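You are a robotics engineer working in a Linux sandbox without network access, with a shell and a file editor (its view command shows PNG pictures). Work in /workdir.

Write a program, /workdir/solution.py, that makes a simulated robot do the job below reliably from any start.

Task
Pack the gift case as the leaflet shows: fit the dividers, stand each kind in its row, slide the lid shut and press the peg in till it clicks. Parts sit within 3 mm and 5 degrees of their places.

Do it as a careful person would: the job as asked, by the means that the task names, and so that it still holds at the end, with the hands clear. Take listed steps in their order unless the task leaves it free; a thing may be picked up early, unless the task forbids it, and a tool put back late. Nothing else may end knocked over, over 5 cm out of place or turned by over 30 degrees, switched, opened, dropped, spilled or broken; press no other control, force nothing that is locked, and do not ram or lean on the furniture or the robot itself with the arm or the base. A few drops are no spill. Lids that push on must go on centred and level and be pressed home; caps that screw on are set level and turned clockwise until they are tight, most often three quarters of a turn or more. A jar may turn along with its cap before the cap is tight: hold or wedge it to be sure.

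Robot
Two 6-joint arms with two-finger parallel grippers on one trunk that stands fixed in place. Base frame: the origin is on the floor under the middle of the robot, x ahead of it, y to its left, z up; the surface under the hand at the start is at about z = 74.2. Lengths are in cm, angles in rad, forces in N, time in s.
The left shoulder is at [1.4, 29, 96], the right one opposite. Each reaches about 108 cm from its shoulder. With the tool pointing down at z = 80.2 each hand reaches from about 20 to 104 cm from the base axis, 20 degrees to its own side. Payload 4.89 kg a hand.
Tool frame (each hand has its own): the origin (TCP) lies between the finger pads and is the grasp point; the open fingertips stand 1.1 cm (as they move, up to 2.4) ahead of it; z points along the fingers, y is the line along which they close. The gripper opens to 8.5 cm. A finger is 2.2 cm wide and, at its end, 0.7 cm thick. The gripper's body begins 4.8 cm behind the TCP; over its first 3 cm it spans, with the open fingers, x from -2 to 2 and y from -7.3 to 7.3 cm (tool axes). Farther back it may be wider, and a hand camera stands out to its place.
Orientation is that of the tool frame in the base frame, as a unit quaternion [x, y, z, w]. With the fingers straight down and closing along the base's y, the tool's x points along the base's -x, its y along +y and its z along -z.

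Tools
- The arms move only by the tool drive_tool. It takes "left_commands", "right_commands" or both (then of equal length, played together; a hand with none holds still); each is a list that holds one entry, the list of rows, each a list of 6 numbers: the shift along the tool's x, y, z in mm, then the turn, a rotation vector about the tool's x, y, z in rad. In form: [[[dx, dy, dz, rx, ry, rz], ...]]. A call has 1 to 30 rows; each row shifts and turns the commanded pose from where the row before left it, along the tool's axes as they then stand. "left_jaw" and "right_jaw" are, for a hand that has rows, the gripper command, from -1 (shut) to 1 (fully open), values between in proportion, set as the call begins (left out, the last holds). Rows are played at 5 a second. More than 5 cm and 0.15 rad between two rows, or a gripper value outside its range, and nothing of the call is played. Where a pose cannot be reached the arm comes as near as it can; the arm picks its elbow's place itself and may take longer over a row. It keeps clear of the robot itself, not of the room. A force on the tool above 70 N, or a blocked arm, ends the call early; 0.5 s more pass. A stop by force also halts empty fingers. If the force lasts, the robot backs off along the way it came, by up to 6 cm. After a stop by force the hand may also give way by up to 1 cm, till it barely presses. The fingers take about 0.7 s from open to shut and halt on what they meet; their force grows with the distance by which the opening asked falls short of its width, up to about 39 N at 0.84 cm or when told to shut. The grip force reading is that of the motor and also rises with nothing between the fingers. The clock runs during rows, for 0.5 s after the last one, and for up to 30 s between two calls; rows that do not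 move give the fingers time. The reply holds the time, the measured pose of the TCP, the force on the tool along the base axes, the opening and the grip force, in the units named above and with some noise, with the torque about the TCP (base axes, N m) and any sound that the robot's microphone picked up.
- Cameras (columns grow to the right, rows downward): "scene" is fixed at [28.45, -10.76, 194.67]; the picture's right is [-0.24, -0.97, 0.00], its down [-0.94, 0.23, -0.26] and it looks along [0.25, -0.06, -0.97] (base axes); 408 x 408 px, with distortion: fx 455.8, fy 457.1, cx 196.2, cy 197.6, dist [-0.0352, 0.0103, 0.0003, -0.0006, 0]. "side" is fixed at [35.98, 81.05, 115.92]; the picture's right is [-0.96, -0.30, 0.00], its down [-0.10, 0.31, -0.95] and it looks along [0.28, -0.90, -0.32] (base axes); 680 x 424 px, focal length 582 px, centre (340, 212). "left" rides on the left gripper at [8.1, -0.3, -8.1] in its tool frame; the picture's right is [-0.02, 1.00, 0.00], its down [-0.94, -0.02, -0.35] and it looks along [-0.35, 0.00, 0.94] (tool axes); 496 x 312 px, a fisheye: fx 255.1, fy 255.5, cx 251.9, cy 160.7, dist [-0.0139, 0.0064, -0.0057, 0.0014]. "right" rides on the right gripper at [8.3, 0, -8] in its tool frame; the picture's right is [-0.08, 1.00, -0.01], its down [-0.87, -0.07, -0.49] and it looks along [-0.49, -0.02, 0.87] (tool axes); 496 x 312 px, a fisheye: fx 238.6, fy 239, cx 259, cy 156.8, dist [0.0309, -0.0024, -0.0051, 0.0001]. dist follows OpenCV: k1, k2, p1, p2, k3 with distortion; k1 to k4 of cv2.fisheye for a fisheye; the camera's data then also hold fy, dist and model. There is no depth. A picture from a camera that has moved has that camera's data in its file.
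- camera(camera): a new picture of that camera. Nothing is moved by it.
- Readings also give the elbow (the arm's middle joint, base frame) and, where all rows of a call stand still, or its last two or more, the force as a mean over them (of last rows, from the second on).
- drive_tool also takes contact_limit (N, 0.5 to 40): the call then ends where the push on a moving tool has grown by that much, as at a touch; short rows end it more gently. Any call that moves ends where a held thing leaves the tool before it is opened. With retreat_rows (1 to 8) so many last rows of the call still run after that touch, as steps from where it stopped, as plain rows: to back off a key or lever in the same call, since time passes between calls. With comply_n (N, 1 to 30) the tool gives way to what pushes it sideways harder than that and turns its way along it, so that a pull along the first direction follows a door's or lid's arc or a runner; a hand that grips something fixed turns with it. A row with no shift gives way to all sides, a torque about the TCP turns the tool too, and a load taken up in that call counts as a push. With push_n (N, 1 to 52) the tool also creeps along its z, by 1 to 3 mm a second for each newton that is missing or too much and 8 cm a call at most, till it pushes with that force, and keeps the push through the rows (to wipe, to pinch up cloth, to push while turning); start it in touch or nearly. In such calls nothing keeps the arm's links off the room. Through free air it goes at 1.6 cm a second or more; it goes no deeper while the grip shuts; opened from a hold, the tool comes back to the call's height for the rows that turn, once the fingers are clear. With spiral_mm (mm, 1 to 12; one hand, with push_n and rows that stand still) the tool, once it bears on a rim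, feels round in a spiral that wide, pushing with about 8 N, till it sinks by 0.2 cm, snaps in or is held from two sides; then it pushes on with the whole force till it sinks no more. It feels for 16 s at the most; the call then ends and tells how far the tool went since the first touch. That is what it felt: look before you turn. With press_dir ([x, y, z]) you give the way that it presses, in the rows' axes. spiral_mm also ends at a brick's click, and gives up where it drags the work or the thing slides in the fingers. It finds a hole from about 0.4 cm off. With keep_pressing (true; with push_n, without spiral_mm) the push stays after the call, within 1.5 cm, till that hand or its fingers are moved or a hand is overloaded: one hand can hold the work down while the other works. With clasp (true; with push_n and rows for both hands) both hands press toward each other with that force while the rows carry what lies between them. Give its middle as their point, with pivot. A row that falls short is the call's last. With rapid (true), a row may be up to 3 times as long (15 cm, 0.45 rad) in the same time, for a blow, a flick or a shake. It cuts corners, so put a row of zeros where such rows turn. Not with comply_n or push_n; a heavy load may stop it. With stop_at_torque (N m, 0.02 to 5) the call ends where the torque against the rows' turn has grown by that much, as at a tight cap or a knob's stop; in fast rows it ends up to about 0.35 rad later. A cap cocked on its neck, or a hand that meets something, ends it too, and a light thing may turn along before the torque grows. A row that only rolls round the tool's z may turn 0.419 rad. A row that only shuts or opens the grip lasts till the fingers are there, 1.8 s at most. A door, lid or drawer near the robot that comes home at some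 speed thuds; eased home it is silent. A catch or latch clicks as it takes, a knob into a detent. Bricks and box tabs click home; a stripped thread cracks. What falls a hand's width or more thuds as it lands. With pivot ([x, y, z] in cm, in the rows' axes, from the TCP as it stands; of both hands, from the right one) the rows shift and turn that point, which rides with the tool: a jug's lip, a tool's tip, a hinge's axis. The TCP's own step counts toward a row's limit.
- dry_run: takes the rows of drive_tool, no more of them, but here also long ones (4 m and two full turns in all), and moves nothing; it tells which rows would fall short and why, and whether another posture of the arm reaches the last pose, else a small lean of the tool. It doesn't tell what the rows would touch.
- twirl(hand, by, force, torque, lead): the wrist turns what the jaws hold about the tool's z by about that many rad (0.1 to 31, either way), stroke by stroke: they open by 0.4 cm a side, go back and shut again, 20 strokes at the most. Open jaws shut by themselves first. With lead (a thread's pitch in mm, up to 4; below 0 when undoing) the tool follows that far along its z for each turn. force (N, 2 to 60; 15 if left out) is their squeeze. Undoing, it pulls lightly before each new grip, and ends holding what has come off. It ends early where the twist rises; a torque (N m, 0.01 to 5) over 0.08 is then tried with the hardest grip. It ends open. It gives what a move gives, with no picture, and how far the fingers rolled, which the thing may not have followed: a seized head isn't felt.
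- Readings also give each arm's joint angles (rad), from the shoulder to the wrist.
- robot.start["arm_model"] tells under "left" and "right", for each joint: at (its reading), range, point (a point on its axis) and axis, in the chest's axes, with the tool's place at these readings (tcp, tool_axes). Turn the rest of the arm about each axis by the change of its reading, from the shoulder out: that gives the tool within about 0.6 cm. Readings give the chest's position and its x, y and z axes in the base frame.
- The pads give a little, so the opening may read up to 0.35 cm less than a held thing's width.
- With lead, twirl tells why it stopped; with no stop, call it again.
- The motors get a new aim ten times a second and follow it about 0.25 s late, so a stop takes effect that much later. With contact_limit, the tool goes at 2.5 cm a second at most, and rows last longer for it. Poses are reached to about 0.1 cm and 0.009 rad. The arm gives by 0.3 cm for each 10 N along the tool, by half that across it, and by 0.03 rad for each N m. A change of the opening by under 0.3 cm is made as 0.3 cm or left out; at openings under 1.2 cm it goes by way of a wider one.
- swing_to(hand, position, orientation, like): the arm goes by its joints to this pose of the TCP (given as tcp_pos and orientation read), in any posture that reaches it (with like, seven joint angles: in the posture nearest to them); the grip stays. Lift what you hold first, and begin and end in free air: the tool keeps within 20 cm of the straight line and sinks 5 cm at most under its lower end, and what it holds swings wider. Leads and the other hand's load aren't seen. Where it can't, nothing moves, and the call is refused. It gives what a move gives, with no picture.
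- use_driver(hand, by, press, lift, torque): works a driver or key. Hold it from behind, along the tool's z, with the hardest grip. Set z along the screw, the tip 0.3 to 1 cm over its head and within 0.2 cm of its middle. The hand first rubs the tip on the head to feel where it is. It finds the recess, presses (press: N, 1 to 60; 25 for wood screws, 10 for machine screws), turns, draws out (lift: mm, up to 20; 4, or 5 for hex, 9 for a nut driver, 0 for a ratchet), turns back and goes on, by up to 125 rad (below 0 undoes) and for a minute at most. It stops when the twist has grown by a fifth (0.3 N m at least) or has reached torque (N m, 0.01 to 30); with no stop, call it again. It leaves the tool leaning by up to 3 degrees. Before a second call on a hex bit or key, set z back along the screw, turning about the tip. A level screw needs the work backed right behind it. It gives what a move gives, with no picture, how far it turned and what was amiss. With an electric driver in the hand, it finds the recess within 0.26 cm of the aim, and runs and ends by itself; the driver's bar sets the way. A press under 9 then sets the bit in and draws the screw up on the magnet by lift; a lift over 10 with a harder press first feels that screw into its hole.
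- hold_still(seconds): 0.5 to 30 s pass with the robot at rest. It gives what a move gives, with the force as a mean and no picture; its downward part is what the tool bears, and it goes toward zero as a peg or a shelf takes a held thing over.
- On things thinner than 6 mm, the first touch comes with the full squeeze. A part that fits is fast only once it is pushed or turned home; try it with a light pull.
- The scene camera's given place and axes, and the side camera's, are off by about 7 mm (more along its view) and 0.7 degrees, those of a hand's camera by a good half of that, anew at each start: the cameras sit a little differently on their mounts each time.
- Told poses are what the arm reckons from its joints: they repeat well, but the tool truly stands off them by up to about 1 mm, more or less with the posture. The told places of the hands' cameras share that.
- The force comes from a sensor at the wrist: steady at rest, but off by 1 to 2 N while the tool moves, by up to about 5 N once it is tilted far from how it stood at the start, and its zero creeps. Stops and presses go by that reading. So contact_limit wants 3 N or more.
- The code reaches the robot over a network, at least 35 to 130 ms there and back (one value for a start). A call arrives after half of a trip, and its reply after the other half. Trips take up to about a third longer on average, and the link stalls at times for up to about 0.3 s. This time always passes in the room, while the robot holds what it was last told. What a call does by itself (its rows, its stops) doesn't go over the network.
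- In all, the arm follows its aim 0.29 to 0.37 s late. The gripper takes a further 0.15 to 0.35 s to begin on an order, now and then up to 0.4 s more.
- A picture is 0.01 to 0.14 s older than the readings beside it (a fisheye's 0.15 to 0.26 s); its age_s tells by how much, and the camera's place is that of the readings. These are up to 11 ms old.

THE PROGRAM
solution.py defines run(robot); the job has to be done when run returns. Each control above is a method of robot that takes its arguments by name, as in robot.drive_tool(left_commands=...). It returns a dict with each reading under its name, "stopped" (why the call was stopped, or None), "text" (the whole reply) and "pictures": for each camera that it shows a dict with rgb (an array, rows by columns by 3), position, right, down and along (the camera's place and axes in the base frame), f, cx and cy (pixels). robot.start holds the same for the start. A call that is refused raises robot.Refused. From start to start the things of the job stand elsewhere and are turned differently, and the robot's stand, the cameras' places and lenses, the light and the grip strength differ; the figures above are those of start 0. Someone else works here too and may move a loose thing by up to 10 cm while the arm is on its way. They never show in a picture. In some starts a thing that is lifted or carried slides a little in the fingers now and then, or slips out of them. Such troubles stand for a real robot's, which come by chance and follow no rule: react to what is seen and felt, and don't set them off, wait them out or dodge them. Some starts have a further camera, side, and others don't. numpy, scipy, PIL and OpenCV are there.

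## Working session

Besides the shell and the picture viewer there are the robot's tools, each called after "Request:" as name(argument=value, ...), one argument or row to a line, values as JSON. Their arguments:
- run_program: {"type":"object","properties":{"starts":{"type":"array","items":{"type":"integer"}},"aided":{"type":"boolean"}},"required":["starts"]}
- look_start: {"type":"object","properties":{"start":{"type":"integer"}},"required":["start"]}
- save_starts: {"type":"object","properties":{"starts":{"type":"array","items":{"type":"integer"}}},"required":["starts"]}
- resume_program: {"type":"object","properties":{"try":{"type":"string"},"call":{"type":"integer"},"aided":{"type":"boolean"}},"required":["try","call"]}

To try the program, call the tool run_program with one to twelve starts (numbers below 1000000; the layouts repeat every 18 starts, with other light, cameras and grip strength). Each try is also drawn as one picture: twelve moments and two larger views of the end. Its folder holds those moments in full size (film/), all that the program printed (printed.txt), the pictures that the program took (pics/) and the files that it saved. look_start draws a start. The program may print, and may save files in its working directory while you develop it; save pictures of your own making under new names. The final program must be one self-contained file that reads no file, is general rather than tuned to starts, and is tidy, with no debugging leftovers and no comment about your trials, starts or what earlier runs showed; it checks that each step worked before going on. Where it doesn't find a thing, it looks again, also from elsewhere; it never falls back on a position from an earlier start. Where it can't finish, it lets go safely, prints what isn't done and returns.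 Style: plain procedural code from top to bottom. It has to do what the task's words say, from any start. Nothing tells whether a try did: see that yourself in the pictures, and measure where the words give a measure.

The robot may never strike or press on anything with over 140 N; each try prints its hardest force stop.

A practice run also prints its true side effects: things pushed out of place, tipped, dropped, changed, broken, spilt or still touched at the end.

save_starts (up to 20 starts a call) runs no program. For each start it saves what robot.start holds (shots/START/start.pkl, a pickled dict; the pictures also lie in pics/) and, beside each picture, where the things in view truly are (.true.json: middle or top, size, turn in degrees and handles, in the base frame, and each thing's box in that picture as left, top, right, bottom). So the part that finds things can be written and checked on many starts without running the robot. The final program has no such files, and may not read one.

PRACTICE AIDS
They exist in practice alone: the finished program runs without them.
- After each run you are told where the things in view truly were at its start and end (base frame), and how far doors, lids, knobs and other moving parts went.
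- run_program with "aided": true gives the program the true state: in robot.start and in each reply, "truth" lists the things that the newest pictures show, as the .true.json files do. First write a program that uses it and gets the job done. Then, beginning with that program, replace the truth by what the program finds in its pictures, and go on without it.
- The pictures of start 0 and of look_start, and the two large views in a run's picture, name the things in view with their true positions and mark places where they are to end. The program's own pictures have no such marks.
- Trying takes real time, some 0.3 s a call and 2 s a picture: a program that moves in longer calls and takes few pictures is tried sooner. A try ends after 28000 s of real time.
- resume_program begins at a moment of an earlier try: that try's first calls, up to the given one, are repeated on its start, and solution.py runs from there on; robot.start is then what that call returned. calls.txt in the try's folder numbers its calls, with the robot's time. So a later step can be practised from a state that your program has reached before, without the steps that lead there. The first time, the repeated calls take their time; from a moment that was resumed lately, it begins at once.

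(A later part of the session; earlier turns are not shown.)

```bash
cd /workdir && cat dev/src/20_shapes.py dev/src/30_vision.py
```

```text
# ---------------------------------------------------------------- shapes
# Every thing has its origin in the middle of its underside. All sizes are multiplied by now.scale.

INNER_X, INNER_Y, CLOSED_END, OPEN_END, OUTER_Y = 10.657, 9.742, -11.81, 12.435, 10.918
FLOOR, SILL, RIM, HOLE_X = 0.8, 9.7, 11.216, 11.55
CELL_X, CELL_Y = 7.2, 6.6
# Heights of the lid's underside in its groove, and of the peg's tip when it is just set in and when it is home.
GROOVE, PEG_SET, PEG_HOME = 9.79, 9.3, 8.32
DIVIDER_END = {"long divider": 10.412, "short divider": 9.453}
DIVIDER_TOP = 5.072
RACK_FLOOR, COMB_X, COMB_TOP, RACK_SLOTS = 0.6, 6.1, 2.0, 3.45 * np.array([-1.5, -0.5, 0.5, 1.5])
LID_X, LID_Y, PLATE, HANDLE_X, HANDLE_TOP, LID_HOLE_X = 11.5, 10.111, 0.6, 4.0, 2.834, 10.6
ROWS = {"bottle": CELL_Y, "jar": 0.0, "tin": -CELL_Y}
# Round things as stacks of sections: lower radius, lower height, upper radius, upper height.
TURNED = {"bottle": [(2.4, 0, 2.4, 5.0), (2.4, 5.0, 1.3, 6.8), (1.375, 6.8, 1.375, 8.503)],
          "jar": [(2.4, 0, 2.4, 6.0), (2.15, 6.0, 2.15, 7.99)],
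          "tin": [(2.44, 0, 2.44, 7.99)],
          "peg": [(0.4, 0, 0.4, 2.0), (0.9, 2.0, 0.9, 3.633)]}


def rectangle(x0, x1, y0, y1, z):
    return np.array([[x0, y0, z], [x1, y0, z], [x1, y1, z], [x0, y1, z]], float)


def circle(radius, z, count=16, x=0.0):
    angles = np.linspace(0, 2 * np.pi, count, endpoint=False)
    return np.c_[x + radius * np.cos(angles), radius * np.sin(angles), np.full(count, z)]


def grid(*axes):
    return np.stack(np.meshgrid(*axes, indexing="ij"), -1).reshape(-1, len(axes)).astype(float)


def loft(lower, upper, margin=0.0):
    """A convex solid between two rings of corners: its faces, points on its edges and the room it wants."""
    sides = [*zip(lower, upper), *zip(lower, np.roll(lower, 1, 0)), *zip(upper, np.roll(upper, 1, 0))]
    points = np.vstack([np.linspace(a, b, 2 + int(0.8 * length(b - a) ** 0.7)) for a, b in sides])
    faces = np.unique(ConvexHull(np.vstack([lower, upper])).equations.round(5), axis=0)
    return SimpleNamespace(faces=faces, points=np.unique(points.round(4), axis=0), margin=margin)


def box(x0, x1, y0, y1, z0, z1, margin=0.0):
    return loft(rectangle(x0, x1, y0, y1, z0), rectangle(x0, x1, y0, y1, z1), margin)


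def outline(corners, closed=True, spacing=0.5, lit=True):
    """Samples along a chain of edges: point, direction and whether the left side is sure to be the brighter."""
    corners = np.array(corners, float)
    samples = []
    for a, b in zip(corners[:None if closed else -1], np.roll(corners, -1, 0)):
        count = max(1, round(length(b - a) / spacing))
        samples += [np.r_[a + (b - a) * (k + 0.5) / count, unit(b - a), lit] for k in range(count)]
    return np.array(samples)


def shape(solids, edges=(), patches=()):
    """Solids take up room and hide things; edges and patches (tint, weight, points) show in pictures."""
    points = np.vstack([solid.points for solid in solids])
    middle = np.array([0, 0, points[:, 2].max() / 2])
    return SimpleNamespace(solids=solids, points=points, middle=middle, size=length(points - middle).max(),
                           margins=np.concatenate([np.full(len(solid.points), solid.margin) for solid in solids]),
                           edges=np.vstack([np.zeros((0, 7)), *edges]), patches=patches)


def case_shape():
    half = [(CLOSED_END, OUTER_Y), (OPEN_END, OUTER_Y), (OPEN_END, INNER_Y), (-INNER_X, INNER_Y)]
    rim = [(x, -y, RIM) for x, y in half] + [(x, y, RIM) for x, y in half[::-1]]
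    sill = rectangle(INNER_X, OPEN_END, -INNER_Y, INNER_Y, SILL)
    return shape([box(CLOSED_END, OPEN_END, -OUTER_Y, OUTER_Y, 0, FLOOR),
                  box(CLOSED_END, OPEN_END, INNER_Y, OUTER_Y, 0, RIM),
                  box(CLOSED_END, OPEN_END, -OUTER_Y, -INNER_Y, 0, RIM),
                  box(CLOSED_END, -INNER_X, -OUTER_Y, OUTER_Y, 0, RIM),
                  box(INNER_X, OPEN_END, -OUTER_Y, OUTER_Y, 0, SILL)],
                 [outline(rim), outline(sill[[1, 2]], False), outline(sill[[3, 0]], False),
                  outline(circle(0.45, SILL, 16, HOLE_X)[::-1])],
                 [("pale", 0.7, outline(rectangle(-11.2, 11.6, -10.3, 10.3, RIM), spacing=3)[:, :3]),
                  ("pale", 0.3, grid([-3, 0, 3], [-3, 0, 3], [FLOOR])),
                  ("pale", -0.6, outline(rectangle(-14, 14.6, -13.1, 13.1, RIM), spacing=4)[:, :3])])


def lid_shape():
    arrow = [(x, y - 5.58, PLATE) for x, y in [(-5.8, 0), (-3.65, 1.2), (-3.65, 0.42), (1.75, 0.42),
                                               (1.75, -0.42), (-3.65, -0.42), (-3.65, -1.2)]]
    plate = rectangle(0.8 - LID_X, LID_X, -LID_Y, LID_Y, PLATE)
    return shape([box(-LID_X, LID_X, -LID_Y, LID_Y, 0, PLATE), box(-HANDLE_X, HANDLE_X, -1, 1, PLATE, HANDLE_TOP)],
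                 [outline(plate, False), outline([(-LID_X, 9.7, PLATE), (-LID_X, -9.7, PLATE)], False, 1.0),
                  outline(arrow, spacing=0.3), outline(circle(0.47, PLATE, 16, LID_HOLE_X)[::-1])],
                 [("pale", 1.0, outline(rectangle(-9.7, 9.7, -8.5, 8.5, PLATE), spacing=3)[:, :3]),
                  ("dark", 0.3, grid([-2, 0, 2], [0], [1.7])),
                  ("dark", 0.2, grid([-4.5, -4, -2, 0], [-5.58], [PLATE])),
                  ("table", 0.8, outline(rectangle(-13.3, 13.3, -11.9, 11.9, PLATE), spacing=4)[:, :3])])


def divider_shape(end):
    ends = [outline([(x, y, 0.3), (x, y, DIVIDER_TOP)], False, lit=False) for x in (-end, end) for y in (-0.15, 0.15)]
    return shape([box(-end, end, -0.15, 0.15, 0, DIVIDER_TOP)],
                 [outline(rectangle(-end, end, -0.15, 0.15, DIVIDER_TOP)), *ends],
                 [("pale", 0.5, grid(np.linspace(0.3 - end, end - 0.3, 24), [0], [DIVIDER_TOP]))])


def rack_shape():
    """The rack is known by the dividers that stand in it."""
    return shape([box(-10, 10, -6.5, 6.5, 0, RACK_FLOOR)] + [box(x - 0.8, x + 0.8, -6.3, 6.3, 0, COMB_TOP) for x in (-COMB_X, COMB_X)],
                 [outline(rectangle(-9.4, 9.4, y - 0.15, y + 0.15, RACK_FLOOR + DIVIDER_TOP), spacing=1) for y in RACK_SLOTS],
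                 [("dark", 1.0, grid(np.linspace(-8.5, 8.5, 7), np.linspace(-5, 5, 7), [2.5])),
                  ("dark", -0.7, outline(rectangle(-12, 12, -8.5, 8.5, 2.5), spacing=3)[:, :3])])


def block_shape():
    """The low block with a hole that lies by the peg."""
    return shape([box(-2, 2, -2, 2, 0, 2.25)], [outline(rectangle(-2, 2, -2, 2, 2.25), lit=False), outline(circle(0.45, 2.25, 12)[::-1])],
                 [("dark", 0.6, circle(1.2, 2.25, 8)), ("table", -1.0, circle(1.3, 2.25, 8)), ("table", 1.0, circle(3.8, 2.25, 10))])


def leaflet_shape():
    slope = [[15.5, 0, 25.5], [0, 1, 0]]
    return shape([loft(rectangle(0, 22, -21, 21, 0), rectangle(17, 22, -21, 21, 28), 1.0)],
                 [outline(np.array([[1, 21], [0, 21], [0, -21], [1, -21]]) @ slope, False, 1)],
                 [("pale", 1.0, grid([0.07, 0.3, 0.55, 0.8], np.linspace(-18, 18, 10)) @ slope),
                  ("table", 0.5, grid([-2], np.linspace(-20, 20, 10), [0])),
                  ("table", 0.5, grid([0.1, 0.25, 0.4], [-25, 25]) @ slope)])


def turned_shape(kind, tint, chamfer):
    sections = TURNED[kind]
    top_radius, top = sections[-1][2:]
    edges = [outline(circle(top_radius - chamfer, top, 48), lit=False)]
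    if kind == "peg":
        edges = [outline(circle(top_radius - chamfer, z, 20), lit=False) for z in (2.0, top)]
        patches = [(tint, 1.0, np.vstack([circle(0.4, 2.5, 4), circle(0.4, 3.1, 4)])),
                   ("pale", 0.5, grid([0], [0], [0.4, 0.8, 1.2])), ("table", 0.5, grid([0], [-1.7, 1.7], [0.2, 1.2, 4.6])),
                   (tint, -0.8, grid([0], [-1.7, 1.7], [1.0, 2.8, 4.6]))]
    else:
        inside, around = circle(1.8, 5.3, 10), circle(4.0, 6, 10)
        patches = [(tint, 1.0, inside)]
        if kind == "bottle":
            edges.append(outline(circle(2.4, 5.0, 24), lit=False))
        else:
            # The cap shows either its colour or the glare of the lamp.
            cap = circle(top_radius - 0.5, top, 8)
            patches = [("pale", 0.4, cap), (tint, 0.3, cap), (tint, 0.6, circle(1.9, 6.0, 12))]
        patches += [("table", -0.4, inside), ("table", 0.4, around), (tint, -0.4, around)]
    return shape([loft(circle(r0, z0), circle(r1, z1)) for r0, z0, r1, z1 in sections], edges, patches)


SHAPES = {"case": case_shape(), "lid": lid_shape(), "rack": rack_shape(), "leaflet": leaflet_shape(),
          "bottle": turned_shape("bottle", "green", 0.07), "jar": turned_shape("jar", "yellow", 0.04),
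          "tin": turned_shape("tin", "red", 0.1), "peg": turned_shape("peg", "red", 0.03),
          "block": block_shape(), **{kind: divider_shape(end) for kind, end in DIVIDER_END.items()}}
Thing = make_dataclass("Thing", ["kind", "pose", "shape", "score", "packed"], eq=False)


def new_thing(kind, pose, form=None):
    return Thing(kind, pose, form or SHAPES[kind], 0.0, False)


def points_of(pose, points):
    """Points of a shape in the base frame, for one pose or a stack of them."""
    return now.scale * np.reshape(points, (-1, 3)) @ np.swapaxes(pose[..., :3, :3], -1, -2) + pose[..., None, :3, 3]


def middle_of(thing):
    return points_of(thing.pose, thing.shape.middle)[0]


def spot(x=0.0, y=0.0, z=0.0):
    """A shift within a shape."""
    return shift(*now.scale * np.array([x, y, z]))


def tip_ahead(width):
    """How far the fingertips stand ahead of the TCP; the fingers swing forward as they close."""
    return np.sqrt(5.75 ** 2 - (3.7 - (8.54 - width) / 2) ** 2) - 3.3


@lru_cache(maxsize=None)
def gripper_shape(width):
    tip, half = tip_ahead(width), width / 2
    solids = [loft(circle(4.3, -6.8, 10), circle(4.3, -24, 10), 0.5),
              box(3, 10.3, -2.4, 2.4, -13, -8.8, 1.0), box(-6.3, 0, -2.5, 2.5, -17, -11.5, 0.5)]
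    for side in (-1, 1):
        def ring(depth, x, inner, outer):
            return rectangle(-x, x, side * inner, side * outer, tip - depth)
        solids += [loft(ring(0, 1.1, half, half + 0.72), ring(3.8, 1.1, half, half + 0.72)),
                   loft(ring(0.7, 0.68, half, half + 1.45), ring(3.8, 0.68, half, half + 1.45)),
                   loft(ring(3.8, 1.42, half, half + 1.5), ring(4.9, 1.42, half, half + 3.15)),
                   loft(ring(4.9, 1.9, half, half + 3.15), ring(9.2, 1.9, min(half, 1.5), 6.2 + 0.17 * half), 0.2)]
    return shape(solids)


def distances(thing, points):
    """How far points lie outside each solid of a thing; the solids count along the first axis."""
    local = (apply(inverse(thing.pose), points) / now.scale).astype(np.float32)
    return now.scale * np.array([(np.tensordot(solid.faces[:, :3].astype(np.float32), local, (1, -1)).T + solid.faces[:, 3]).T.max(0)
                                 for solid in thing.shape.solids])


def room_at(points, things):
    return np.min([np.full(np.shape(points)[:-1], 99.0)] + [distances(thing, points).min(0) for thing in things], 0)


def inside_table(points):
    """How far points lie inside the table's outline."""
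    return -(np.asarray(points)[..., :2] @ now.table_edges[:, :2].T + now.table_edges[:, 2]).max(-1)


# ---------------------------------------------------------------- pictures

ON_TABLE = (0, 1, 5)
STANDING = (0, 1, 2, 5)
IN_FINGERS = (0, 2, 4)


def ramp(values, low, high):
    return np.clip((values - low) / (high - low), 0, 1)


def tints_of(view):
    """For each tint, how much every pixel shows it; the table top in the same picture is the reference."""
    colours = cv2.GaussianBlur(view.rgb, (0, 0), 0.7) + 8
    on_table = project(view, grid(range(50, 100, 2), range(-50, 50, 2), [now.table]))
    if view.camera not in now.balance:
        # The table is the coolest colour about; a warm cast that would make it grey is taken out.
        red, green, blue = sample(colours, on_table).T
        now.balance[view.camera] = np.clip(np.percentile([1, *2 * red[green > 50] / (green + blue)[green > 50]], 25) / 0.86, 1, 1.25)
    red, green, blue = np.moveaxis(np.minimum(colours * now.balance[view.camera] ** np.array([0, 1, 1]), 263, dtype=np.float32), -1, 0)
    warm, sunny = (red - green) / (red + green), (green - blue) / (green + blue)
    cool = (green + blue - 2 * red) / np.sqrt(red + green + blue)
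    probes = sample(np.dstack([cool, sunny, red, green]), on_table)
    bare = probes[(probes[:, 0] > 0.3) & (probes[:, 3] > 50)]
    if len(bare) > 20:
        now.table_colour = np.median(bare, 0)
    table_cool, table_sunny, table_red, table_green = now.table_colour
    not_table = ramp(cool / table_cool, 0.45, 0.1)
    return {"table": (1 - not_table) * ramp(sunny - table_sunny, 0.1, 0.05) * ramp(green / table_green, 0.2, 0.35),
            "pale": not_table * ramp(red, min(table_red, 190), min(1.45 * table_red, 235)),
            "shade": ramp(warm, 0.0, -0.04) * ramp(green / table_green, 0.5, 0.35),
            "dark": ramp(warm, -0.02, 0.03) * ramp(green / table_green, 1.1, 0.7),
            "red": ramp(warm - 0.9 * np.clip(sunny, 0, 0.3), 0.0, 0.12),
            "yellow": ramp(sunny - warm, 0.0, 0.16) * ramp(warm, -0.06, -0.025) * ramp(red / table_red, 0.7, 1.1),
            "green": ramp(sunny - table_sunny, 0.01, 0.1) * ramp(warm, 0.04, -0.02) * ramp(green / table_green, 1.2, 0.85)}


def take(camera):
    settle()
    picture = now.robot.camera(camera=camera)["pictures"][camera]
    told = shift(*picture["position"] - now.bias[camera])
    told[:3, :3] = np.c_[picture["right"], picture["down"], picture["along"]]
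    fisheye = picture.get("model") == "fisheye"
    dist = np.r_[picture.get("dist", []), np.zeros(5)]
    rgb = np.asarray(picture["rgb"], np.float32)
    view = SimpleNamespace(camera=camera, told=told, rgb=rgb, grain={}, fisheye=fisheye,
                           bend=np.r_[dist[[3, 2, 1, 0] if fisheye else [4, 1, 0]], 1],
                           focal=np.array([picture["f"], picture.get("fy", picture["f"])]),
                           centre=np.array([picture["cx"], picture["cy"]]),
                           grippers=[(tool(hand), gripper_shape(round(opening(hand), 1))) for hand in HANDS])
    view.tints = tints_of(view)
    if now.held:
        now.held.thing.pose = tool(now.held.hand) @ now.held.pose
    return view


def camera_pose(view):
    fix = now.camera_fix[view.camera]
    return view.told @ shift(*fix[:3]) @ turn(*fix[3:])


def project(view, points):
    local = apply(inverse(camera_pose(view)), points)
    aside = np.hypot(local[..., 0], local[..., 1]) + 1e-9
    radius = np.arctan2(aside, local[..., 2])
    radius = np.minimum(radius, 1.5) if view.fisheye else np.tan(np.minimum(radius, 0.95))
    return view.centre + view.focal * local[..., :2] * (radius * np.polyval(view.bend, radius ** 2) / aside)[..., None]


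def sample(image, pixels):
    flat = np.r_[pixels.reshape(-1, 2), [[0, 0]]].astype(np.float32)
    parts = [cv2.remap(image, flat[None, k:k + 30000], None, cv2.INTER_LINEAR)[0] for k in range(0, len(flat), 30000)]
    return np.concatenate(parts)[:-1].reshape(pixels.shape[:-1] + image.shape[2:])


def in_picture(view, pixels, border=3):
    return ((pixels > border) & (pixels < np.array(view.rgb.shape[1::-1]) - 1 - border)).all(-1)


def pixels_per_cm(view, point):
    return view.focal[0] / length(point - view.told[:3, 3])


def blocked(eye, points, solids, grow):
    """Which of the sight lines from the eye to the points pass through a solid."""
    hit = np.zeros(len(points), bool)
    for solid in solids:
        outside = points @ solid.faces[:, :3].T + solid.faces[:, 3] - grow
        rate = (eye - points) @ solid.faces[:, :3].T + 1e-12
        crossing = -outside / rate
        hit |= np.where(rate < 0, crossing, 0).max(1).clip(0) < np.where(rate > 0, crossing, 1).min(1).clip(None, 0.8)
    return hit


def visible(view, points, things):
    eye = camera_pose(view)[:3, 3]
    clear = in_picture(view, project(view, points))
    bodies = [(pose, form, 1.0, 0.2) for pose, form in view.grippers]
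    for pose, form, scale, grow in bodies + [(thing.pose, thing.shape, now.scale, -0.03) for thing in things]:
        back = inverse(pose)
        clear[clear] = ~blocked(apply(back, eye) / scale, apply(back, points[clear]) / scale, form.solids, grow)
    return clear


def others(thing):
    return [other for other in now.things if other is not thing and not (thing and other.kind == thing.kind == "case")]


def edges_in(view, thing):
    """The edges of a thing that this view shows, with the outlines of its round sides."""
    edges = [thing.shape.edges]
    eye = apply(inverse(thing.pose), camera_pose(view)[:3, 3]) / now.scale
    for radius, low, upper_radius, high in TURNED.get(thing.kind, []):
        if radius == upper_radius and length(eye[:2]) > 1.6 * radius:
            for side in (-1, 1):
                angle = np.arctan2(eye[1], eye[0]) + side * np.arccos(radius / length(eye[:2]))
                line = [(radius * np.cos(angle), radius * np.sin(angle), z) for z in (low + 0.2 * (high - low), high)]
                edges.append(outline(line, False, (0.1 + 0.1 * radius) * length(eye) / length(eye[:2]), lit=False))
    edges = np.vstack(edges)
    return edges[visible(view, points_of(thing.pose, edges[:, :3]), others(thing) + [thing])]


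def edge_pixels(view, pose, edges):
    """Where edges lie in a picture, and their normals there."""
    pixels = project(view, points_of(pose, edges[:, :3]))
    ahead = unit(project(view, points_of(pose, edges[:, :3] + 0.02 * edges[:, 3:6])) - pixels)
    return pixels, ahead[..., ::-1] * [1, -1]


def grain_of(view, blur):
    """How clearly each pixel lies on an edge (as cosine and sine of twice its direction), and the slope of red."""
    if blur not in view.grain:
        smooth = cv2.GaussianBlur(view.rgb, (0, 0), blur)
        down, right = (blur * slope for slope in np.gradient(smooth, axis=(0, 1)))
        power = (right ** 2 + down ** 2).sum(-1) + (3 + 0.05 * smooth.mean(-1)) ** 2
        view.grain[blur] = np.dstack([(right ** 2 - down ** 2).sum(-1) / power, 2 * (right * down).sum(-1) / power,
                                      right[..., 0], down[..., 0]])
    return view.grain[blur]


def edge_score(view, poses, edges, blur):
    pixels, normals = edge_pixels(view, poses, edges)
    cosine, sine, right, down = np.moveaxis(sample(grain_of(view, blur), pixels), -1, 0)
    x, y = normals[..., 0], normals[..., 1]
    plausible = edges[:, 6] * (right * x + down * y) >= 0
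    return (plausible * (cosine * (x * x - y * y) + sine * 2 * x * y)).sum(-1) / (len(edges) + 5)


def tint_score(view, poses, patches):
    return sum(weight * sample(view.tints[tint], project(view, points_of(poses, points))).sum(-1) / max(len(points), 1)
               for tint, weight, points in patches)


def nudged(pose, frame, axes, amounts):
    """The pose after shifts (axes 0 to 2) and turns (3 to 5) in a frame, one for each row of amounts."""
    motion = np.zeros((len(amounts), 6))
    motion[:, list(axes)] = amounts
    steps = np.tile(np.eye(4), (len(motion), 1, 1))
    steps[:, :3, 3], steps[:, :3, :3] = motion[:, :3], Rotation.from_rotvec(motion[:, 3:]).as_matrix()
    return frame @ steps @ inverse(frame) @ pose


def freedoms(thing):
    return ON_TABLE[:2] if thing.kind in TURNED and tilt_of(thing.pose) < 0.1 else ON_TABLE


def match(view, thing, doubt, frame=None, axes=None):
    """Moves a thing, by about doubt at most, to where it agrees best with a picture. Returns the score."""
    axes = axes or freedoms(thing)
    pattern = grid(*[np.arange(-3, 4) / (1 if axis < 3 else thing.shape.size) for axis in axes])
    density = pixels_per_cm(view, middle_of(thing))
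    # Colours tell little against the wood of the case or between the fingers.
    tinted = not (thing.packed or now.held and now.held.thing is thing)
    step = doubt / 3
    while True:
        poses = nudged(thing.pose, shift(*middle_of(thing)) if frame is None else frame, axes, step * pattern)
        patches = [(tint, weight, points[visible(view, points_of(thing.pose, points), others(thing))])
                   for tint, weight, points in thing.shape.patches if tinted]
        blur = 0.8 * 2 ** int(np.clip(np.log2(step * density), 0, 2))
        scores = tint_score(view, poses, patches) + edge_score(view, poses, edges_in(view, thing), blur)
        thing.pose = poses[np.argmax(scores - 1e-4 * length(pattern))]
        if step * density < 0.7:
            return scores.max()
        step /= 2.5


def edge_hits(view, thing, span):
    """For the edges in view, the picture's edge within span pixels: edges, places, normals, bright sides."""
    edges = edges_in(view, thing)
    pixels, normals = edge_pixels(view, thing.pose, edges)
    offsets = np.arange(-span - 1, span + 1.1, 0.5)
    across = pixels[:, None] + offsets[:, None] * normals[:, None]
    profiles = sample(cv2.GaussianBlur(view.rgb, (0, 0), 0.7), across)
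    slopes = profiles[:, 2:] - profiles[:, :-2]
    strength, rows = length(slopes), np.arange(len(edges))
    peaks = (strength[:, 1:-1] >= strength[:, :-2]) & (strength[:, 1:-1] > strength[:, 2:])
    peaks &= edges[:, 6:] * slopes[:, 1:-1, 0] >= 0
    best = np.argmax(peaks * strength[:, 1:-1] / (1 + (offsets[2:-2] / span) ** 2), 1)
    before, peak, after = (strength[rows, best + k] for k in range(3))
    offset = offsets[best + 2] + 0.25 * (before - after) / np.minimum(before - 2 * peak + after, -1e-6)
    found = peaks[rows, best] & (peak > 8)
    return SimpleNamespace(view=view, count=len(edges), edges=edges[found], normals=normals[found],
                           pixels=(pixels + offset[:, None] * normals)[found],
                           bright=np.sign(slopes[rows, best + 1].sum(-1))[found])


def solve(hits, thing, frame, axes, spread, cameras=(), sizing=False):
    """Least squares over edge hits for a thing's pose, and on request the cameras and the scale."""
    start, count = thing.pose, len(axes)
    usual = np.r_[np.zeros(count), 0.2, [now.scale] * sizing, np.zeros(6 * len(cameras))]
    leeway = np.r_[np.where(np.array(axes) < 3, 2.0, 0.3), 0.1, [1.0] * sizing, ([0.7] * 3 + [0.012] * 3) * len(cameras)]

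    def misses(values):
        thing.pose = nudged(start, frame, axes, values[None, :count])[0]
        if sizing:
            now.scale = values[count + 1]
        now.camera_fix.update(zip(cameras, values[count + 1 + sizing:].reshape(-1, 6)))
        # Bright faces spill a little over their edges: values[count] is that spill in pixels.
        return np.concatenate([((project(hit.view, points_of(thing.pose, hit.edges[:, :3])) - hit.pixels) * hit.normals).sum(1)
                               - values[count] * hit.bright for hit in hits])

    def costs(values):
        miss = misses(values)
        return np.r_[np.sign(miss) * spread * np.sqrt(np.log1p((miss / spread) ** 2)), (values - usual) / leeway]

    guess = np.r_[usual[:count + 1 + sizing], np.ravel([now.camera_fix[name] for name in cameras])]
    left = misses(least_squares(costs, guess, x_scale=leeway, ftol=1e-5, max_nfev=30).x)
    return (abs(left) < 0.8).sum() / (5 + sum(hit.count for hit in hits))


def fit(views, thing, frame=None, axes=None, spans=(2.5, 1.5), **more):
    """Fits a thing's edges to the pictures. Returns the share of them that agree."""
    axes = freedoms(thing) if axes is None else axes
    frame = shift(*middle_of(thing)) if frame is None else frame
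    for span in spans:
        share = solve([edge_hits(view, thing, span) for view in views], thing, frame, axes, span / 3, **more)
    return share


def unexplained(view):
    """A mask of the picture without the things that are known."""
    mask = np.ones(view.rgb.shape[:2], np.uint8)
    for thing in now.things:
        for solid in thing.shape.solids:
            pixels = project(view, points_of(thing.pose, solid.points))
            cv2.fillConvexPoly(mask, cv2.convexHull(pixels.round().astype(np.int32)), 0)
    return cv2.erode(mask, np.ones((3, 3)))


def search(view, kind, places, attitudes, doubt, count):
    """The likeliest sightings of a kind of thing among the given places on the table, the best first."""
    form = SHAPES[kind]
    points = form.patches[0][2]
    open_to_question = unexplained(view) * np.max([view.tints[tint] for tint, _, own in form.patches if own is points], 0)
    poses = []
    for attitude in attitudes:
        probes = places[:, None] + points_of(attitude, points[::max(1, len(points) // 4)])
        likely = places[sample(open_to_question, project(view, probes)).mean(1) > 0.2]
        poses.append(nudged(attitude, np.eye(4), (0, 1, 2), np.vstack([likely, places[:1]])))
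    scores = np.concatenate([tint_score(view, stack, form.patches) for stack in poses])
    poses = np.vstack(poses)
    sightings = []
    while len(sightings) < count and scores.max() > 0.05:
        thing = new_thing(kind, poses[np.argmax(scores)])
        alike = (poses[:, :3, :3] * thing.pose[:3, :3]).sum((1, 2)) > 2.3
        scores[alike & (length(points_of(poses, form.middle)[:, 0] - middle_of(thing)) < 2 + form.size / 5)] = 0
        thing.score = match(view, thing, doubt) + fit([view], thing, spans=(1.5,))
        sightings.append(thing)
    return sorted(sightings, key=lambda thing: -thing.score)
```

```bash
cd /workdir && cat dev/src/40_plan.py dev/src/50_find.py
```

```text
# ---------------------------------------------------------------- planning

ORDER = ("long divider", "short divider", "bottle", "jar", "tin", "lid", "peg")
APPROACH = 3.3
LID_TRAVEL = 23.6


def crowding(points, margins, things, least=0.1):
    """A cost for each set of points that grows as they near the things, the table or the wall, and is infinite on touch."""
    points = points.astype(np.float32)
    gaps = [(points[..., 2] - margins).min(1) - now.table + 0.1, now.wall[2] - (points[..., :2] @ now.wall[:2] + margins).max(1)]
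    for thing in things:
        corners = points_of(thing.pose, thing.shape.points)
        low, high = corners.min(0) - 2.5, corners.max(0) + 2.5
        which, index = np.nonzero(points[..., 2] < high[2] + margins)
        near, spare = points[which, index], margins[index]
        close = ((near[:, :2] > low[:2] - spare[:, None]) & (near[:, :2] < high[:2] + spare[:, None])).all(1)
        if close.any():
            for solid, gap in zip(thing.shape.solids, distances(thing, near[close])):
                gaps.append(np.full(len(points), 9.0))
                np.minimum.at(gaps[-1], which[close], gap - spare[close] - solid.margin)
    return np.where(np.min(gaps, 0) > least, (2.5 * ramp(np.array(gaps), 1.2, 0) ** 3).sum(0), np.inf)


def hand_crowding(hand, poses, width, things, load=(), **limit):
    """The crowding of gripper, wrist and forearm, and of any points that ride with the tool."""
    form, arm = gripper_shape(round(float(width), 1)), posture(hand, poses)
    carried = np.vstack([form.points, np.reshape(load, (-1, 3))])
    joints = np.stack([arm.wrist, arm.knuckle, arm.forearm_end, (2 * arm.forearm_end + arm.elbow) / 3], 1)
    return crowding(np.concatenate([points_of(poses, carried / now.scale), joints], 1),
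                    np.r_[form.margins, np.zeros(len(load)), np.full(4, 7.0)], things, **limit)


def grips_for(kind):
    """Ways to hold a kind of thing: the tool's pose on it, the width there, and how awkward that is."""
    grips = []

    def add(top, width, depth, pitches, offsets=(0,), awkward=0.0):
        for pitch, offset in grid(sorted({*pitches, *np.negative(pitches)}), offsets):
            pad = top @ shift(z=1.1 * (np.cos(pitch) + 0.7 * np.sin(abs(pitch))) - depth * now.scale) @ turn(y=pitch)
            grips.append((pad @ FINGERS_DOWN @ shift(offset, 0, 1.1 - tip_ahead(width * now.scale)), width * now.scale,
                          awkward + abs(pitch) + pitch ** 2 + 1.5 * offset ** 2))

    if kind in ROWS:
        radius, top = TURNED[kind][-1][2:]
        for depth, awkward in {"bottle": [(1.5, 0)], "jar": [(1.25, 0)], "tin": [(1.9, 0), (1.5, 0.2), (1.2, 0.6)]}[kind]:
            add(spot(z=top), 2 * radius, depth, (0, 0.14), (-0.65, -0.35, 0, 0.35, 0.65), awkward)
            add(spot(z=top), 2 * radius, depth, (0.3, 0.55, 0.8), awkward=awkward)
    elif kind in DIVIDER_END:
        add(spot(-1.0, 0, DIVIDER_TOP), 0.3, 2.4, (0, 0.2, 0.4))
    elif kind == "lid":
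        for yaw in (0, np.pi):
            add(spot(z=HANDLE_TOP) @ turn(z=yaw), 2.0, 1.8, (0, 0.25, 0.5, 0.75))
            if 2 * HANDLE_X * now.scale < FULL_OPENING - 0.4:
                add(spot(z=HANDLE_TOP) @ turn(z=yaw + np.pi / 2), 2 * HANDLE_X, 1.7, (0.3, 0.55, 0.8), awkward=2.0)
    elif kind == "case":
        for yaw in (0, np.pi):
            add(spot((CLOSED_END - INNER_X) / 2, 0, RIM) @ turn(z=yaw + np.pi / 2), 1.17, 3.2, (0, 0.3, 0.6))
            for y in (-1, 1):
                add(spot(0, y * (INNER_Y + OUTER_Y) / 2, RIM) @ turn(z=yaw), 1.17, 3.2, (0, 0.3, 0.6))
    elif kind == "rack":
        for x, y, yaw in grid([-COMB_X, COMB_X], [-3.45, 0, 3.45], [-np.pi / 2, np.pi / 2]):
            add(spot(x, y, COMB_TOP) @ turn(z=yaw), 1.6, 0.95, (0, 0.25, 0.5))
    else:
        # Only a corner of the pads can reach the head of a peg that lies on the table.
        beyond, width = 0.9 * now.scale - 0.2, 1.8 * now.scale
        for pitch, yaw in [(0.55, np.pi), (0.7, np.pi), (0.87, 0), (1.02, 0)]:
            corner = shift(-beyond, 0, 2.85 * now.scale - beyond / np.tan(2 * pitch)) @ turn(y=pitch)
            grips.append((corner @ shift(1.1) @ turn(z=yaw) @ FINGERS_DOWN @ shift(z=-tip_ahead(width)), width, 0.0))
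        # These grips only serve to move it to a better place.
        for yaw in (0, np.pi):
            add(spot(0.9, 0, 2.7) @ turn(y=np.pi / 2) @ turn(z=yaw), 1.8, 1.6, (0, 0.4))
            add(spot(0.9, 0, 0.55) @ turn(y=np.pi / 2) @ turn(z=yaw), 0.8, 1.6, (0,), awkward=2.0)
            add(spot(0.9, 0, 1.817) @ turn(y=np.pi / 2) @ turn(z=yaw + np.pi / 2), 3.633, 1.6, (0,), awkward=1.0)
    return [np.array(column) for column in zip(*grips)]


def spins_of(kind):
    """The turns about a thing's own axis that leave it as it was."""
    count = 72 if kind in TURNED else 2 if kind in DIVIDER_END else 1
    return np.array([turn(z=angle) for angle in np.arange(count) * 2 * np.pi / count])


def efforts(hand, way, holds, widths, slack, things):
    """What it costs to follow a thing along a way with each hold (grips by spins), the jaws open by slack."""
    tools = way[:, None, None] @ holds
    arm = posture(hand, tools)
    spare, roll = arm.spare.min(0), abs(arm.roll).max(0)
    turning = abs(arm.yaw[0] - posture(hand, now.aim[hand]).yaw)
    cost = 1.5 / (1 + abs(spare)) + 0.05 * roll ** 2 + 0.12 * turning + 2 * ramp(roll, 2.6, 3.0)
    cost[(spare < 0.4) | (abs(tools[0, ..., 2, 1]) > 0.05) | (tools[0, ..., 2, 2] > -0.45)] = np.inf
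    for stage in tools[way[:, 2, 3] < way[0, 2, 3] + 1]:
        for width in np.unique(widths):
            chosen = np.isfinite(cost) & (widths == width)[:, None]
            wide = min(width + slack, FULL_OPENING)
            if chosen.any():
                cost[chosen] += hand_crowding(hand, stage[chosen] @ shift(z=tip_ahead(width) - tip_ahead(wide)), wide, things)
    return cost


def in_case(pose):
    x, y, z = apply(inverse(now.case.pose), pose[:3, 3]) / now.scale
    return z > SILL - 2 or abs(x) < INNER_X and abs(y) < INNER_Y


def way_out(thing, pose):
    """The poses that a thing passes as it leaves this one, or, read backward, as it gets there."""
    if thing.kind in ("case", "rack"):
        motion = np.r_[(thing.pose - pose)[:2, 3], wrap(heading(thing.pose) - heading(pose))]
        count = 2 + int(length(motion * [0.5, 0.5, 8]))
        return nudged(pose, shift(*pose[:3, 3]), ON_TABLE, np.linspace(0 * motion, motion, count))
    if not in_case(pose) or thing.kind == "peg":
        return np.array([pose, shift(z=APPROACH) @ pose])
    if thing.kind == "lid":
        return np.array([pose, pose @ spot(LID_TRAVEL / 2), pose @ spot(LID_TRAVEL), pose @ spot(LID_TRAVEL, 0, 3)])
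    return np.array([pose, at_height(pose, now.table + RIM * now.scale + 2)])


def hands_at(thing, pose):
    """The hands that can take a thing from this pose, or put it there."""
    grips, widths, _ = grips_for(thing.kind)
    holds = spins_of(thing.kind) @ grips[:, None]
    return [hand for hand in HANDS if np.isfinite(efforts(hand, way_out(thing, pose), holds, widths, 0.4, others(thing))).any()]


def best_plan(thing, goal, start=None, hands=HANDS):
    """The easiest way for one hand to take a thing to a goal in one grip, or None."""
    start = thing.pose if start is None else start
    grips, widths, awkward = grips_for(thing.kind)
    holds = spins_of(thing.kind) @ grips[:, None]
    around, slacks, plans = others(thing), (2.4, 1.4, 0.7, 0.4), []
    riding = riders(thing)
    for hand in hands:
        picks = np.array([efforts(hand, way_out(thing, start), holds, widths, slack, around) + 0.8 / slack for slack in slacks])
        if np.isfinite(picks).any():
            places = efforts(hand, way_out(thing, goal), holds, widths, 0.4, [other for other in around if other not in riding])
            costs = awkward + picks.min((0, 2)) + places.min(1)
            grip = np.argmin(costs)
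            slack, spin = np.unravel_index(np.argmin(picks[:, grip]), picks[:, grip].shape)
            plans.append(SimpleNamespace(cost=costs[grip], hand=hand, width=widths[grip],
                                         wide=min(widths[grip] + slacks[slack], FULL_OPENING),
                                         hold=holds[grip, spin], final_hold=holds[grip, np.argmin(places[grip])]))
    return min((plan for plan in plans if np.isfinite(plan.cost)), key=lambda plan: plan.cost, default=None)


def riders(thing):
    """The things that go along when this one is moved."""
    if thing.kind == "rack":
        return [other for other in now.things if other.kind in DIVIDER_END and not other.packed]
    return [other for other in now.things if other.packed and thing is now.case]


def note_moved(thing, pose):
    for other in riders(thing):
        other.pose = pose @ inverse(thing.pose) @ other.pose
    thing.pose = pose


def resting_pose(kind, lying=False):
    """How a kind of thing rests on a surface through the origin."""
    if kind == "peg" or lying:
        return spot(z=max(section[0] for section in TURNED[kind])) @ turn(y=np.pi / 2) @ spot(*-SHAPES[kind].middle)
    return np.eye(4)


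def floor_room(thing, poses, things):
    """How much room a thing has to the given things and to the table's edge in each of many poses."""
    cells = grid(np.arange(0, 140, 0.5), np.arange(-100, 100, 0.5), [now.table + 0.5]).reshape(280, 400, 3)
    room = np.float32(np.minimum(room_at(cells, things), inside_table(cells)))
    low, high = thing.shape.points.min(0), thing.shape.points.max(0)
    footprint = thing.shape.points[::3] if thing.kind in TURNED else grid(*np.linspace(low[:2], high[:2], 12).T, [0])
    return sample(room, 2 * points_of(poses, footprint)[..., 1::-1] + [200, 0]).min(-1)


def free_places(thing, keep_clear=()):
    """Poses on the bare table with room for a thing, the handiest for both arms first."""
    yaws = [0] if thing.kind in ROWS else np.arange(0, 6.2, np.pi / 6)
    poses = nudged(shift(z=now.table) @ resting_pose(thing.kind), np.eye(4), ON_TABLE,
                   grid(np.arange(35, 100, 2.5), np.arange(-70, 70, 2.5), yaws))
    room = floor_room(thing, poses, others(thing) + list(keep_clear))
    reach = np.max([length(poses[:, :2, 3] - now.shoulder[hand][:2]) for hand in HANDS], 0)
    cost = np.maximum(reach, 80) + 0.15 * length(poses[:, :3, 3] - thing.pose[:3, 3]) - 3 * np.minimum(room, 5)
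    return poses[room > 1.5][np.argsort(cost[room > 1.5])]


def drag_places(thing):
    """Poses to which the case or the rack can be dragged, those that take the least work first."""
    steps = np.arange(-20, 21, 2.5)
    motions = grid(steps, steps, np.linspace(-1.8, 1.8, 19) if thing is now.case else [0])
    ways = np.array([nudged(thing.pose, shift(*thing.pose[:3, 3]), ON_TABLE, part * motions) for part in np.linspace(0, 1, 7)])
    fixed = [other for other in others(thing) if other.kind not in TURNED and other not in riders(thing)]
    room = floor_room(thing, ways, fixed)
    free = (room[1:] > np.minimum(room[0], 1.2)).all(0)
    work = length(motions * [1, 1, 12])
    for other in now.things:
        if other.kind in TURNED and not other.packed:
            work[free] += 8 * (floor_room(thing, ways[1:, free], [other]).min(0) < 1)
    return ways[-1, free][np.argsort(work[free])]


def seats(kind):
    """The places of a kind of thing in the case."""
    if kind == "long divider":
        return [spot(0, y, FLOOR) for y in (-CELL_Y / 2, CELL_Y / 2)]
    if kind == "short divider":
        return [spot(x, 0, FLOOR) @ turn(z=np.pi / 2) for x in (-CELL_X / 2, CELL_X / 2)]
    if kind in ROWS:
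        return [spot(x, ROWS[kind], FLOOR) for x in (-CELL_X, CELL_X, 0)]
    return [spot(HOLE_X - LID_HOLE_X, 0, GROOVE) if kind == "lid" else spot(HOLE_X, 0, PEG_SET)]


def nearest_hand(point):
    return min(HANDS, key=lambda hand: length(point - now.shoulder[hand]))


def hands_near(point):
    return [hand for hand in HANDS if hand == nearest_hand(point) or length(point - now.shoulder[hand]) < 90]


def workable(pose):
    """Whether everything that is still to be packed can get to its seat, with the case standing at this pose."""
    case, things, tall = now.case, now.things, all_of("leaflet") + all_of("clutter")
    # Dividers and lid are hard to pass from one hand to the other.
    sources = {"lid": all_of("lid"), **dict.fromkeys(DIVIDER_END, all_of("rack"))}
    parts = [new_thing(kind, pose @ seat) for kind in ORDER for seat in seats(kind)]
    now.case, lid = new_thing("case", pose), parts[-2]
    possible = room_at(points_of(way_out(lid, lid.pose), lid.shape.points), tall).min() > 1
    for index in sorted(range(sum(thing.packed for thing in things), len(parts)), key=lambda k: (parts[k].kind in ROWS, -k)):
        part, now.things = parts[index], [now.case, *tall, *parts[:index]]
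        possible = possible and any(all(hand in hands_near(middle_of(source)) for source in sources.get(part.kind, []))
                                    for hand in hands_at(part, part.pose))
    now.case, now.things = case, things
    return possible


# ---------------------------------------------------------------- getting about

def parking_place(hand):
    return shift(34, 36 * SIDE[hand], now.table + 40) @ FINGERS_DOWN


def travel(hand, goal, width=None):
    """Up, across over everything and down to the goal; the last part feels its way."""
    held = now.held if now.held and now.held.hand == hand else None
    load = points_of(held.pose, held.thing.shape.points) if held else np.zeros((0, 3))
    things = others(held.thing if held else None)
    wide = max(opening(hand), width or 0)
    carried = np.vstack([gripper_shape(round(min(opening(hand), wide if width is None else width), 1)).points, load])
    safe = now.table + RIM * now.scale + (3.5 if held else 2.2)

    def raised(pose, more=0.0, nearer=0.0, off_wall=0.0):
        inward = nearer * unit((now.shoulder[hand] - pose[:3, 3])[:2]) - off_wall * now.wall[:2]
        return within_reach(hand, shift(*inward, max(0, safe + more - apply(pose, carried)[:, 2].min())) @ pose)

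    start, routes = now.aim[hand], []
    for detour in [(0, 0, 0), (2, 0, 0), (2, 6, 0), (4, 14, 0), (9, 22, 0), (2, 0, 12), (4, 6, 25)]:
        route = [raised(start), raised(start, *detour), raised(goal, *detour), raised(goal)]
        poses = np.array([pose for a, b in zip(route, route[1:]) for pose in between(hand, a, b, 4.5)])
        cost = np.minimum(hand_crowding(hand, poses, min(wide, FULL_OPENING), things, load), 20)
        routes.append((cost.sum() + 100 * (~reaches(hand, poses, 0.15)).sum() + 0.1 * sum(detour), route))
    route = min(routes, key=lambda route: route[0])[1]
    stopped = move(hand, route[0]) or move(hand, *route[1:], width=width) or move(hand, goal, step=1.0, contact_limit=7)
    if stopped:
        raise Trouble("the %s hand was stopped on its way: %s" % (hand, stopped))


def park(*hands):
    for hand in hands:
        if length((now.aim[hand] - parking_place(hand))[:3, 3]) > 3:
            travel(hand, parking_place(hand))


def look_at(hand, point, distance, yaw=None, lean=0.0, aside=0.0, back=2.0):
    """A picture of a point from an empty hand that stands a distance off it, or None if it can't stand there.

    The yaw counts from the direction in which the arm reaches out; left out, it stays about as it is.
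    """
    out = point - now.shoulder[hand]
    bearing = np.arctan2(out[1], out[0])
    if yaw is None:
        yaw = np.clip(wrap(heading(now.aim[hand] @ FINGERS_DOWN) - bearing), -2.2, 2.2)
    pose = shift(*point) @ turn(z=bearing) @ turn(y=-lean) @ turn(z=yaw) @ FINGERS_DOWN
    pose = within_reach(hand, pose @ shift(back, aside, -distance), point)
    if not reaches(hand, pose) or np.isinf(hand_crowding(hand, pose[None], FULL_OPENING, now.things, least=1.0)):
        return None
    park(OTHER[hand])
    travel(hand, pose, FULL_OPENING)
    return take(hand)


def free_hands(point):
    """The hands that hold nothing, the one that is nearer to a point first."""
    return sorted((hand for hand in HANDS if not (now.held and now.held.hand == hand)),
                  key=lambda hand: length(now.aim[hand][:3, 3] - point))

# ---------------------------------------------------------------- finding things

# How many there are of each kind, and the score from which a sighting counts.
WANTED = {"lid": (1, 2.6), "leaflet": (1, 2.0), "rack": (1, 0.8), "block": (1, 2.0),
          "bottle": (3, 1.95), "jar": (3, 2.0), "tin": (3, 2.0), "peg": (1, 2.45)}


def all_of(kind):
    return [thing for thing in now.things if thing.kind == kind]


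def loose(kind):
    return [thing for thing in all_of(kind) if not thing.packed]


def sightings(view, kind, near=None, lying=False):
    """Candidates for a kind of thing on the free parts of the table, or only of those near a point."""
    size = SHAPES[kind].size
    step = 1.3 if size > 8 else 0.5
    places = grid(np.arange(15, 135, step), np.arange(-110, 90, step), [now.table])
    places = places[inside_table(places) > -4] if near is None else places[length((places - near)[:, :2]) < 14]
    places = places[room_at(places, now.things) > 0.2]
    rest = resting_pose(kind, lying)
    yaws = {"leaflet": np.arange(-1.3, 1.3, 0.12), "rack": np.arange(0, 3.1, np.pi / 18)}.get(kind, np.arange(0, 6.2, np.pi / 18))
    yaws = yaws if kind not in TURNED else yaws[::2] if tilt_of(rest) else [0]
    return search(view, kind, places, [turn(z=yaw) @ rest for yaw in yaws], 1.2 * step + 0.2, 12 if near is None else 5)


def note_table(cells):
    """The table's outline: its front edge is where the bare top sets in most sharply. A wall runs along its right end."""
    marks, steps = np.arange(0, 90, 0.5), []
    for angle in np.arange(-0.9, 0.9, 0.005):
        counts = np.searchsorted(np.sort(cells @ [np.cos(angle), np.sin(angle)]), marks)
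        rise = counts[8:] - 2 * counts[4:-4] + counts[:-8]
        steps.append((rise.max(), np.cos(angle), np.sin(angle), marks[4 + rise.argmax()]))
    _, x, y, front = max(steps)
    cells = cells[cells @ [x, y] > front]
    now.table_edges = ConvexHull(cells).equations
    now.wall = np.array([y, -x, np.percentile(cells @ [y, -x], 99.9)])


def map_table(view):
    """Finds the table's outline. Returns a plan of cells and which of them show something other than bare table."""
    cells = grid(np.arange(5, 165, 0.5), np.arange(-130, 110, 0.5), [now.table]).reshape(320, 480, 3)
    pixels, eye = project(view, cells), camera_pose(view)[:3, 3]
    seen, rays = in_picture(view, pixels), unit(cells - eye)
    for hand in HANDS:
        arm = posture(hand, tool(hand))
        for point in outline([tool(hand)[:3, 3], arm.wrist, arm.knuckle, arm.forearm_end, arm.elbow], False, 6)[:, :3]:
            seen &= (rays @ (point - eye)) ** 2 < length(point - eye) ** 2 - 10 ** 2
    bare = cv2.medianBlur(np.uint8(sample(view.tints["table"], pixels) > 0.6), 5)
    _, labels, stats, _ = cv2.connectedComponentsWithStats(cv2.morphologyEx(bare * seen, cv2.MORPH_OPEN, np.ones((5, 5))))
    top = (labels > 0) & (stats[labels, cv2.CC_STAT_AREA] > 400) & np.isin(labels, labels[length(cells - now.case.pose[:3, 3]) < 28])
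    note_table(cells[top][:, :2])
    return cells, seen & (bare == 0) & (sample(view.tints["shade"], pixels) < 0.5) & (inside_table(cells) > 1)


def note_clutter(view, cells, covered):
    """Whatever else stands on the table is an obstacle; the wider it is, the taller it is taken to be."""
    odd = np.uint8(covered & (sample(unexplained(view), project(view, cells)) > 0))
    count, labels = cv2.connectedComponents(cv2.morphologyEx(odd, cv2.MORPH_OPEN, np.ones((3, 3))))
    for label in range(1, count):
        blob = cells[labels == label]
        width = 0.5 * np.sqrt(len(blob))
        if room_at(blob, now.things).max() > 2.5 and 2 < width < 18:
            middle, size, angle = cv2.minAreaRect(np.float32(blob[:, :2]))
            corners = cv2.boxPoints(((0, 0), np.add(size, 0.5) / now.scale, angle))
            form = shape([loft(*[np.c_[corners, np.full(4, z)] for z in (0, max(3, 2 * width - 5.5))], 0.02 * width ** 2)])
            now.things.append(new_thing("clutter", shift(*middle, now.table), form))


def admit(candidates):
    """Takes in the good sightings of things that are still missing."""
    for thing in sorted(candidates, key=lambda thing: -thing.score):
        count, needed = WANTED[thing.kind]
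        if thing.score > needed and len(all_of(thing.kind)) < count and room_at(middle_of(thing), now.things) > 0.8:
            now.things.append(thing)
            if thing.kind == "rack":
                now.things += [new_thing("long divider", thing.pose @ spot(0, y, RACK_FLOOR)) for y in RACK_SLOTS]


def missing():
    return [kind for kind in WANTED if len(all_of(kind)) < WANTED[kind][0]]


def survey():
    """Takes stock of the table with the scene camera, both arms out of the way."""
    park(*HANDS)
    view = take("scene")
    now.things = [thing for thing in now.things
                  if thing.packed or thing.kind in ("case", "rack", *DIVIDER_END) or now.held and now.held.thing is thing]
    cells, covered = map_table(view)
    for kinds in (["lid"], ["leaflet"], ["rack"], [*ROWS, "block"], ["peg"]):
        admit([thing for kind in kinds if kind in missing() for thing in sightings(view, kind)
               if sum(ghost.kind == kind and length(middle_of(ghost) - middle_of(thing)) < 1.5 for ghost in now.ruled_out) < 2])
    note_clutter(view, cells, covered)


def find_case():
    """The case as the scene camera shows it, not yet sure of its size or of which end is open."""
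    park(*HANDS)
    view, places = take("scene"), grid(np.arange(35, 125, 1.5), np.arange(-90, 70, 1.5), [now.table])
    attitudes, found = [turn(z=yaw) for yaw in np.arange(0, 3.1, np.pi / 18)], []
    for now.scale in (0.94, 1.0, 1.06):
        found += [(thing, now.scale) for thing in search(view, "case", places, attitudes, 2.1, 8)]
    if not found:
        raise Trouble("the case is not to be seen")
    now.case, now.scale = max(found, key=lambda pair: pair[0].score)
    now.things = [now.case]


def traced(view, pose, doubt=2.4):
    """A stand-in for the case that is fitted freely to one picture."""
    stand_in = new_thing("case", pose)
    match(view, stand_in, doubt, axes=STANDING)
    stand_in.score = match(view, stand_in, 2.4, axes=STANDING) + fit([view], stand_in, axes=range(6), spans=(4, 2.5, 1.5))
    return stand_in


def upright(pose):
    return shift(*pose[:3, 3]) @ turn(z=heading(pose))


def calibrate():
    """Looks at the case from many sides: that gives its pose and size, and how each camera sits on its mount."""
    case = now.case
    top = points_of(case.pose, [0, 0, RIM])[0]
    stands = [(19, 0, 0, 0), (17, 0, 0, -12), (17, 0, 0, 12), (13, 1.4, -0.2, 0), (16, 0, 0.6, 0), (9, 0, 0, 0), (13, -1.4, -0.2, 0)]
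    views = [view for hand in HANDS for stand in stands if (view := look_at(hand, top, *stand))]
    if len(views) < 4:
        raise Trouble("the case is out of reach")
    ways_round = [[traced(view, case.pose @ turn(z=quarter * np.pi / 2), 4.5) for view in views[::len(views) // 3 + 1]]
                  for quarter in range(4)]
    likeliest = max(ways_round, key=lambda stand_ins: sum(stand_in.score for stand_in in stand_ins))
    case.pose = upright(max(likeliest, key=lambda stand_in: stand_in.score).pose)
    solve([edge_hits(view, traced(view, case.pose), 1.5) for view in views], case, case.pose, STANDING, 4, HANDS, True)
    case.score = fit(views, case, axes=STANDING, spans=(4, 2.5, 1.5), cameras=HANDS, sizing=True)
    if case.score < 0.55:
        raise Trouble("the pictures of the case don't agree")
    # Each arm reckons its place a little differently: that bias is taken out of its readings.
    for hand in HANDS:
        own, stand_in = [view for view in views if view.camera == hand], new_thing("case", case.pose)
        if len(own) > 3:
            fit(own, stand_in, axes=STANDING, cameras=[hand])
            now.bias[hand] = now.bias[hand] + (stand_in.pose - case.pose)[:3, 3]
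            now.aim[hand] = tool(hand)
    now.table = case.pose[2, 3]
    park(*HANDS)
    view, stand_in = take("scene"), new_thing("case", case.pose)
    match(view, stand_in, 3.5)
    solve([edge_hits(view, stand_in, 2)], case, case.pose, (), 1, ["scene"])
    now.things = [case]
```

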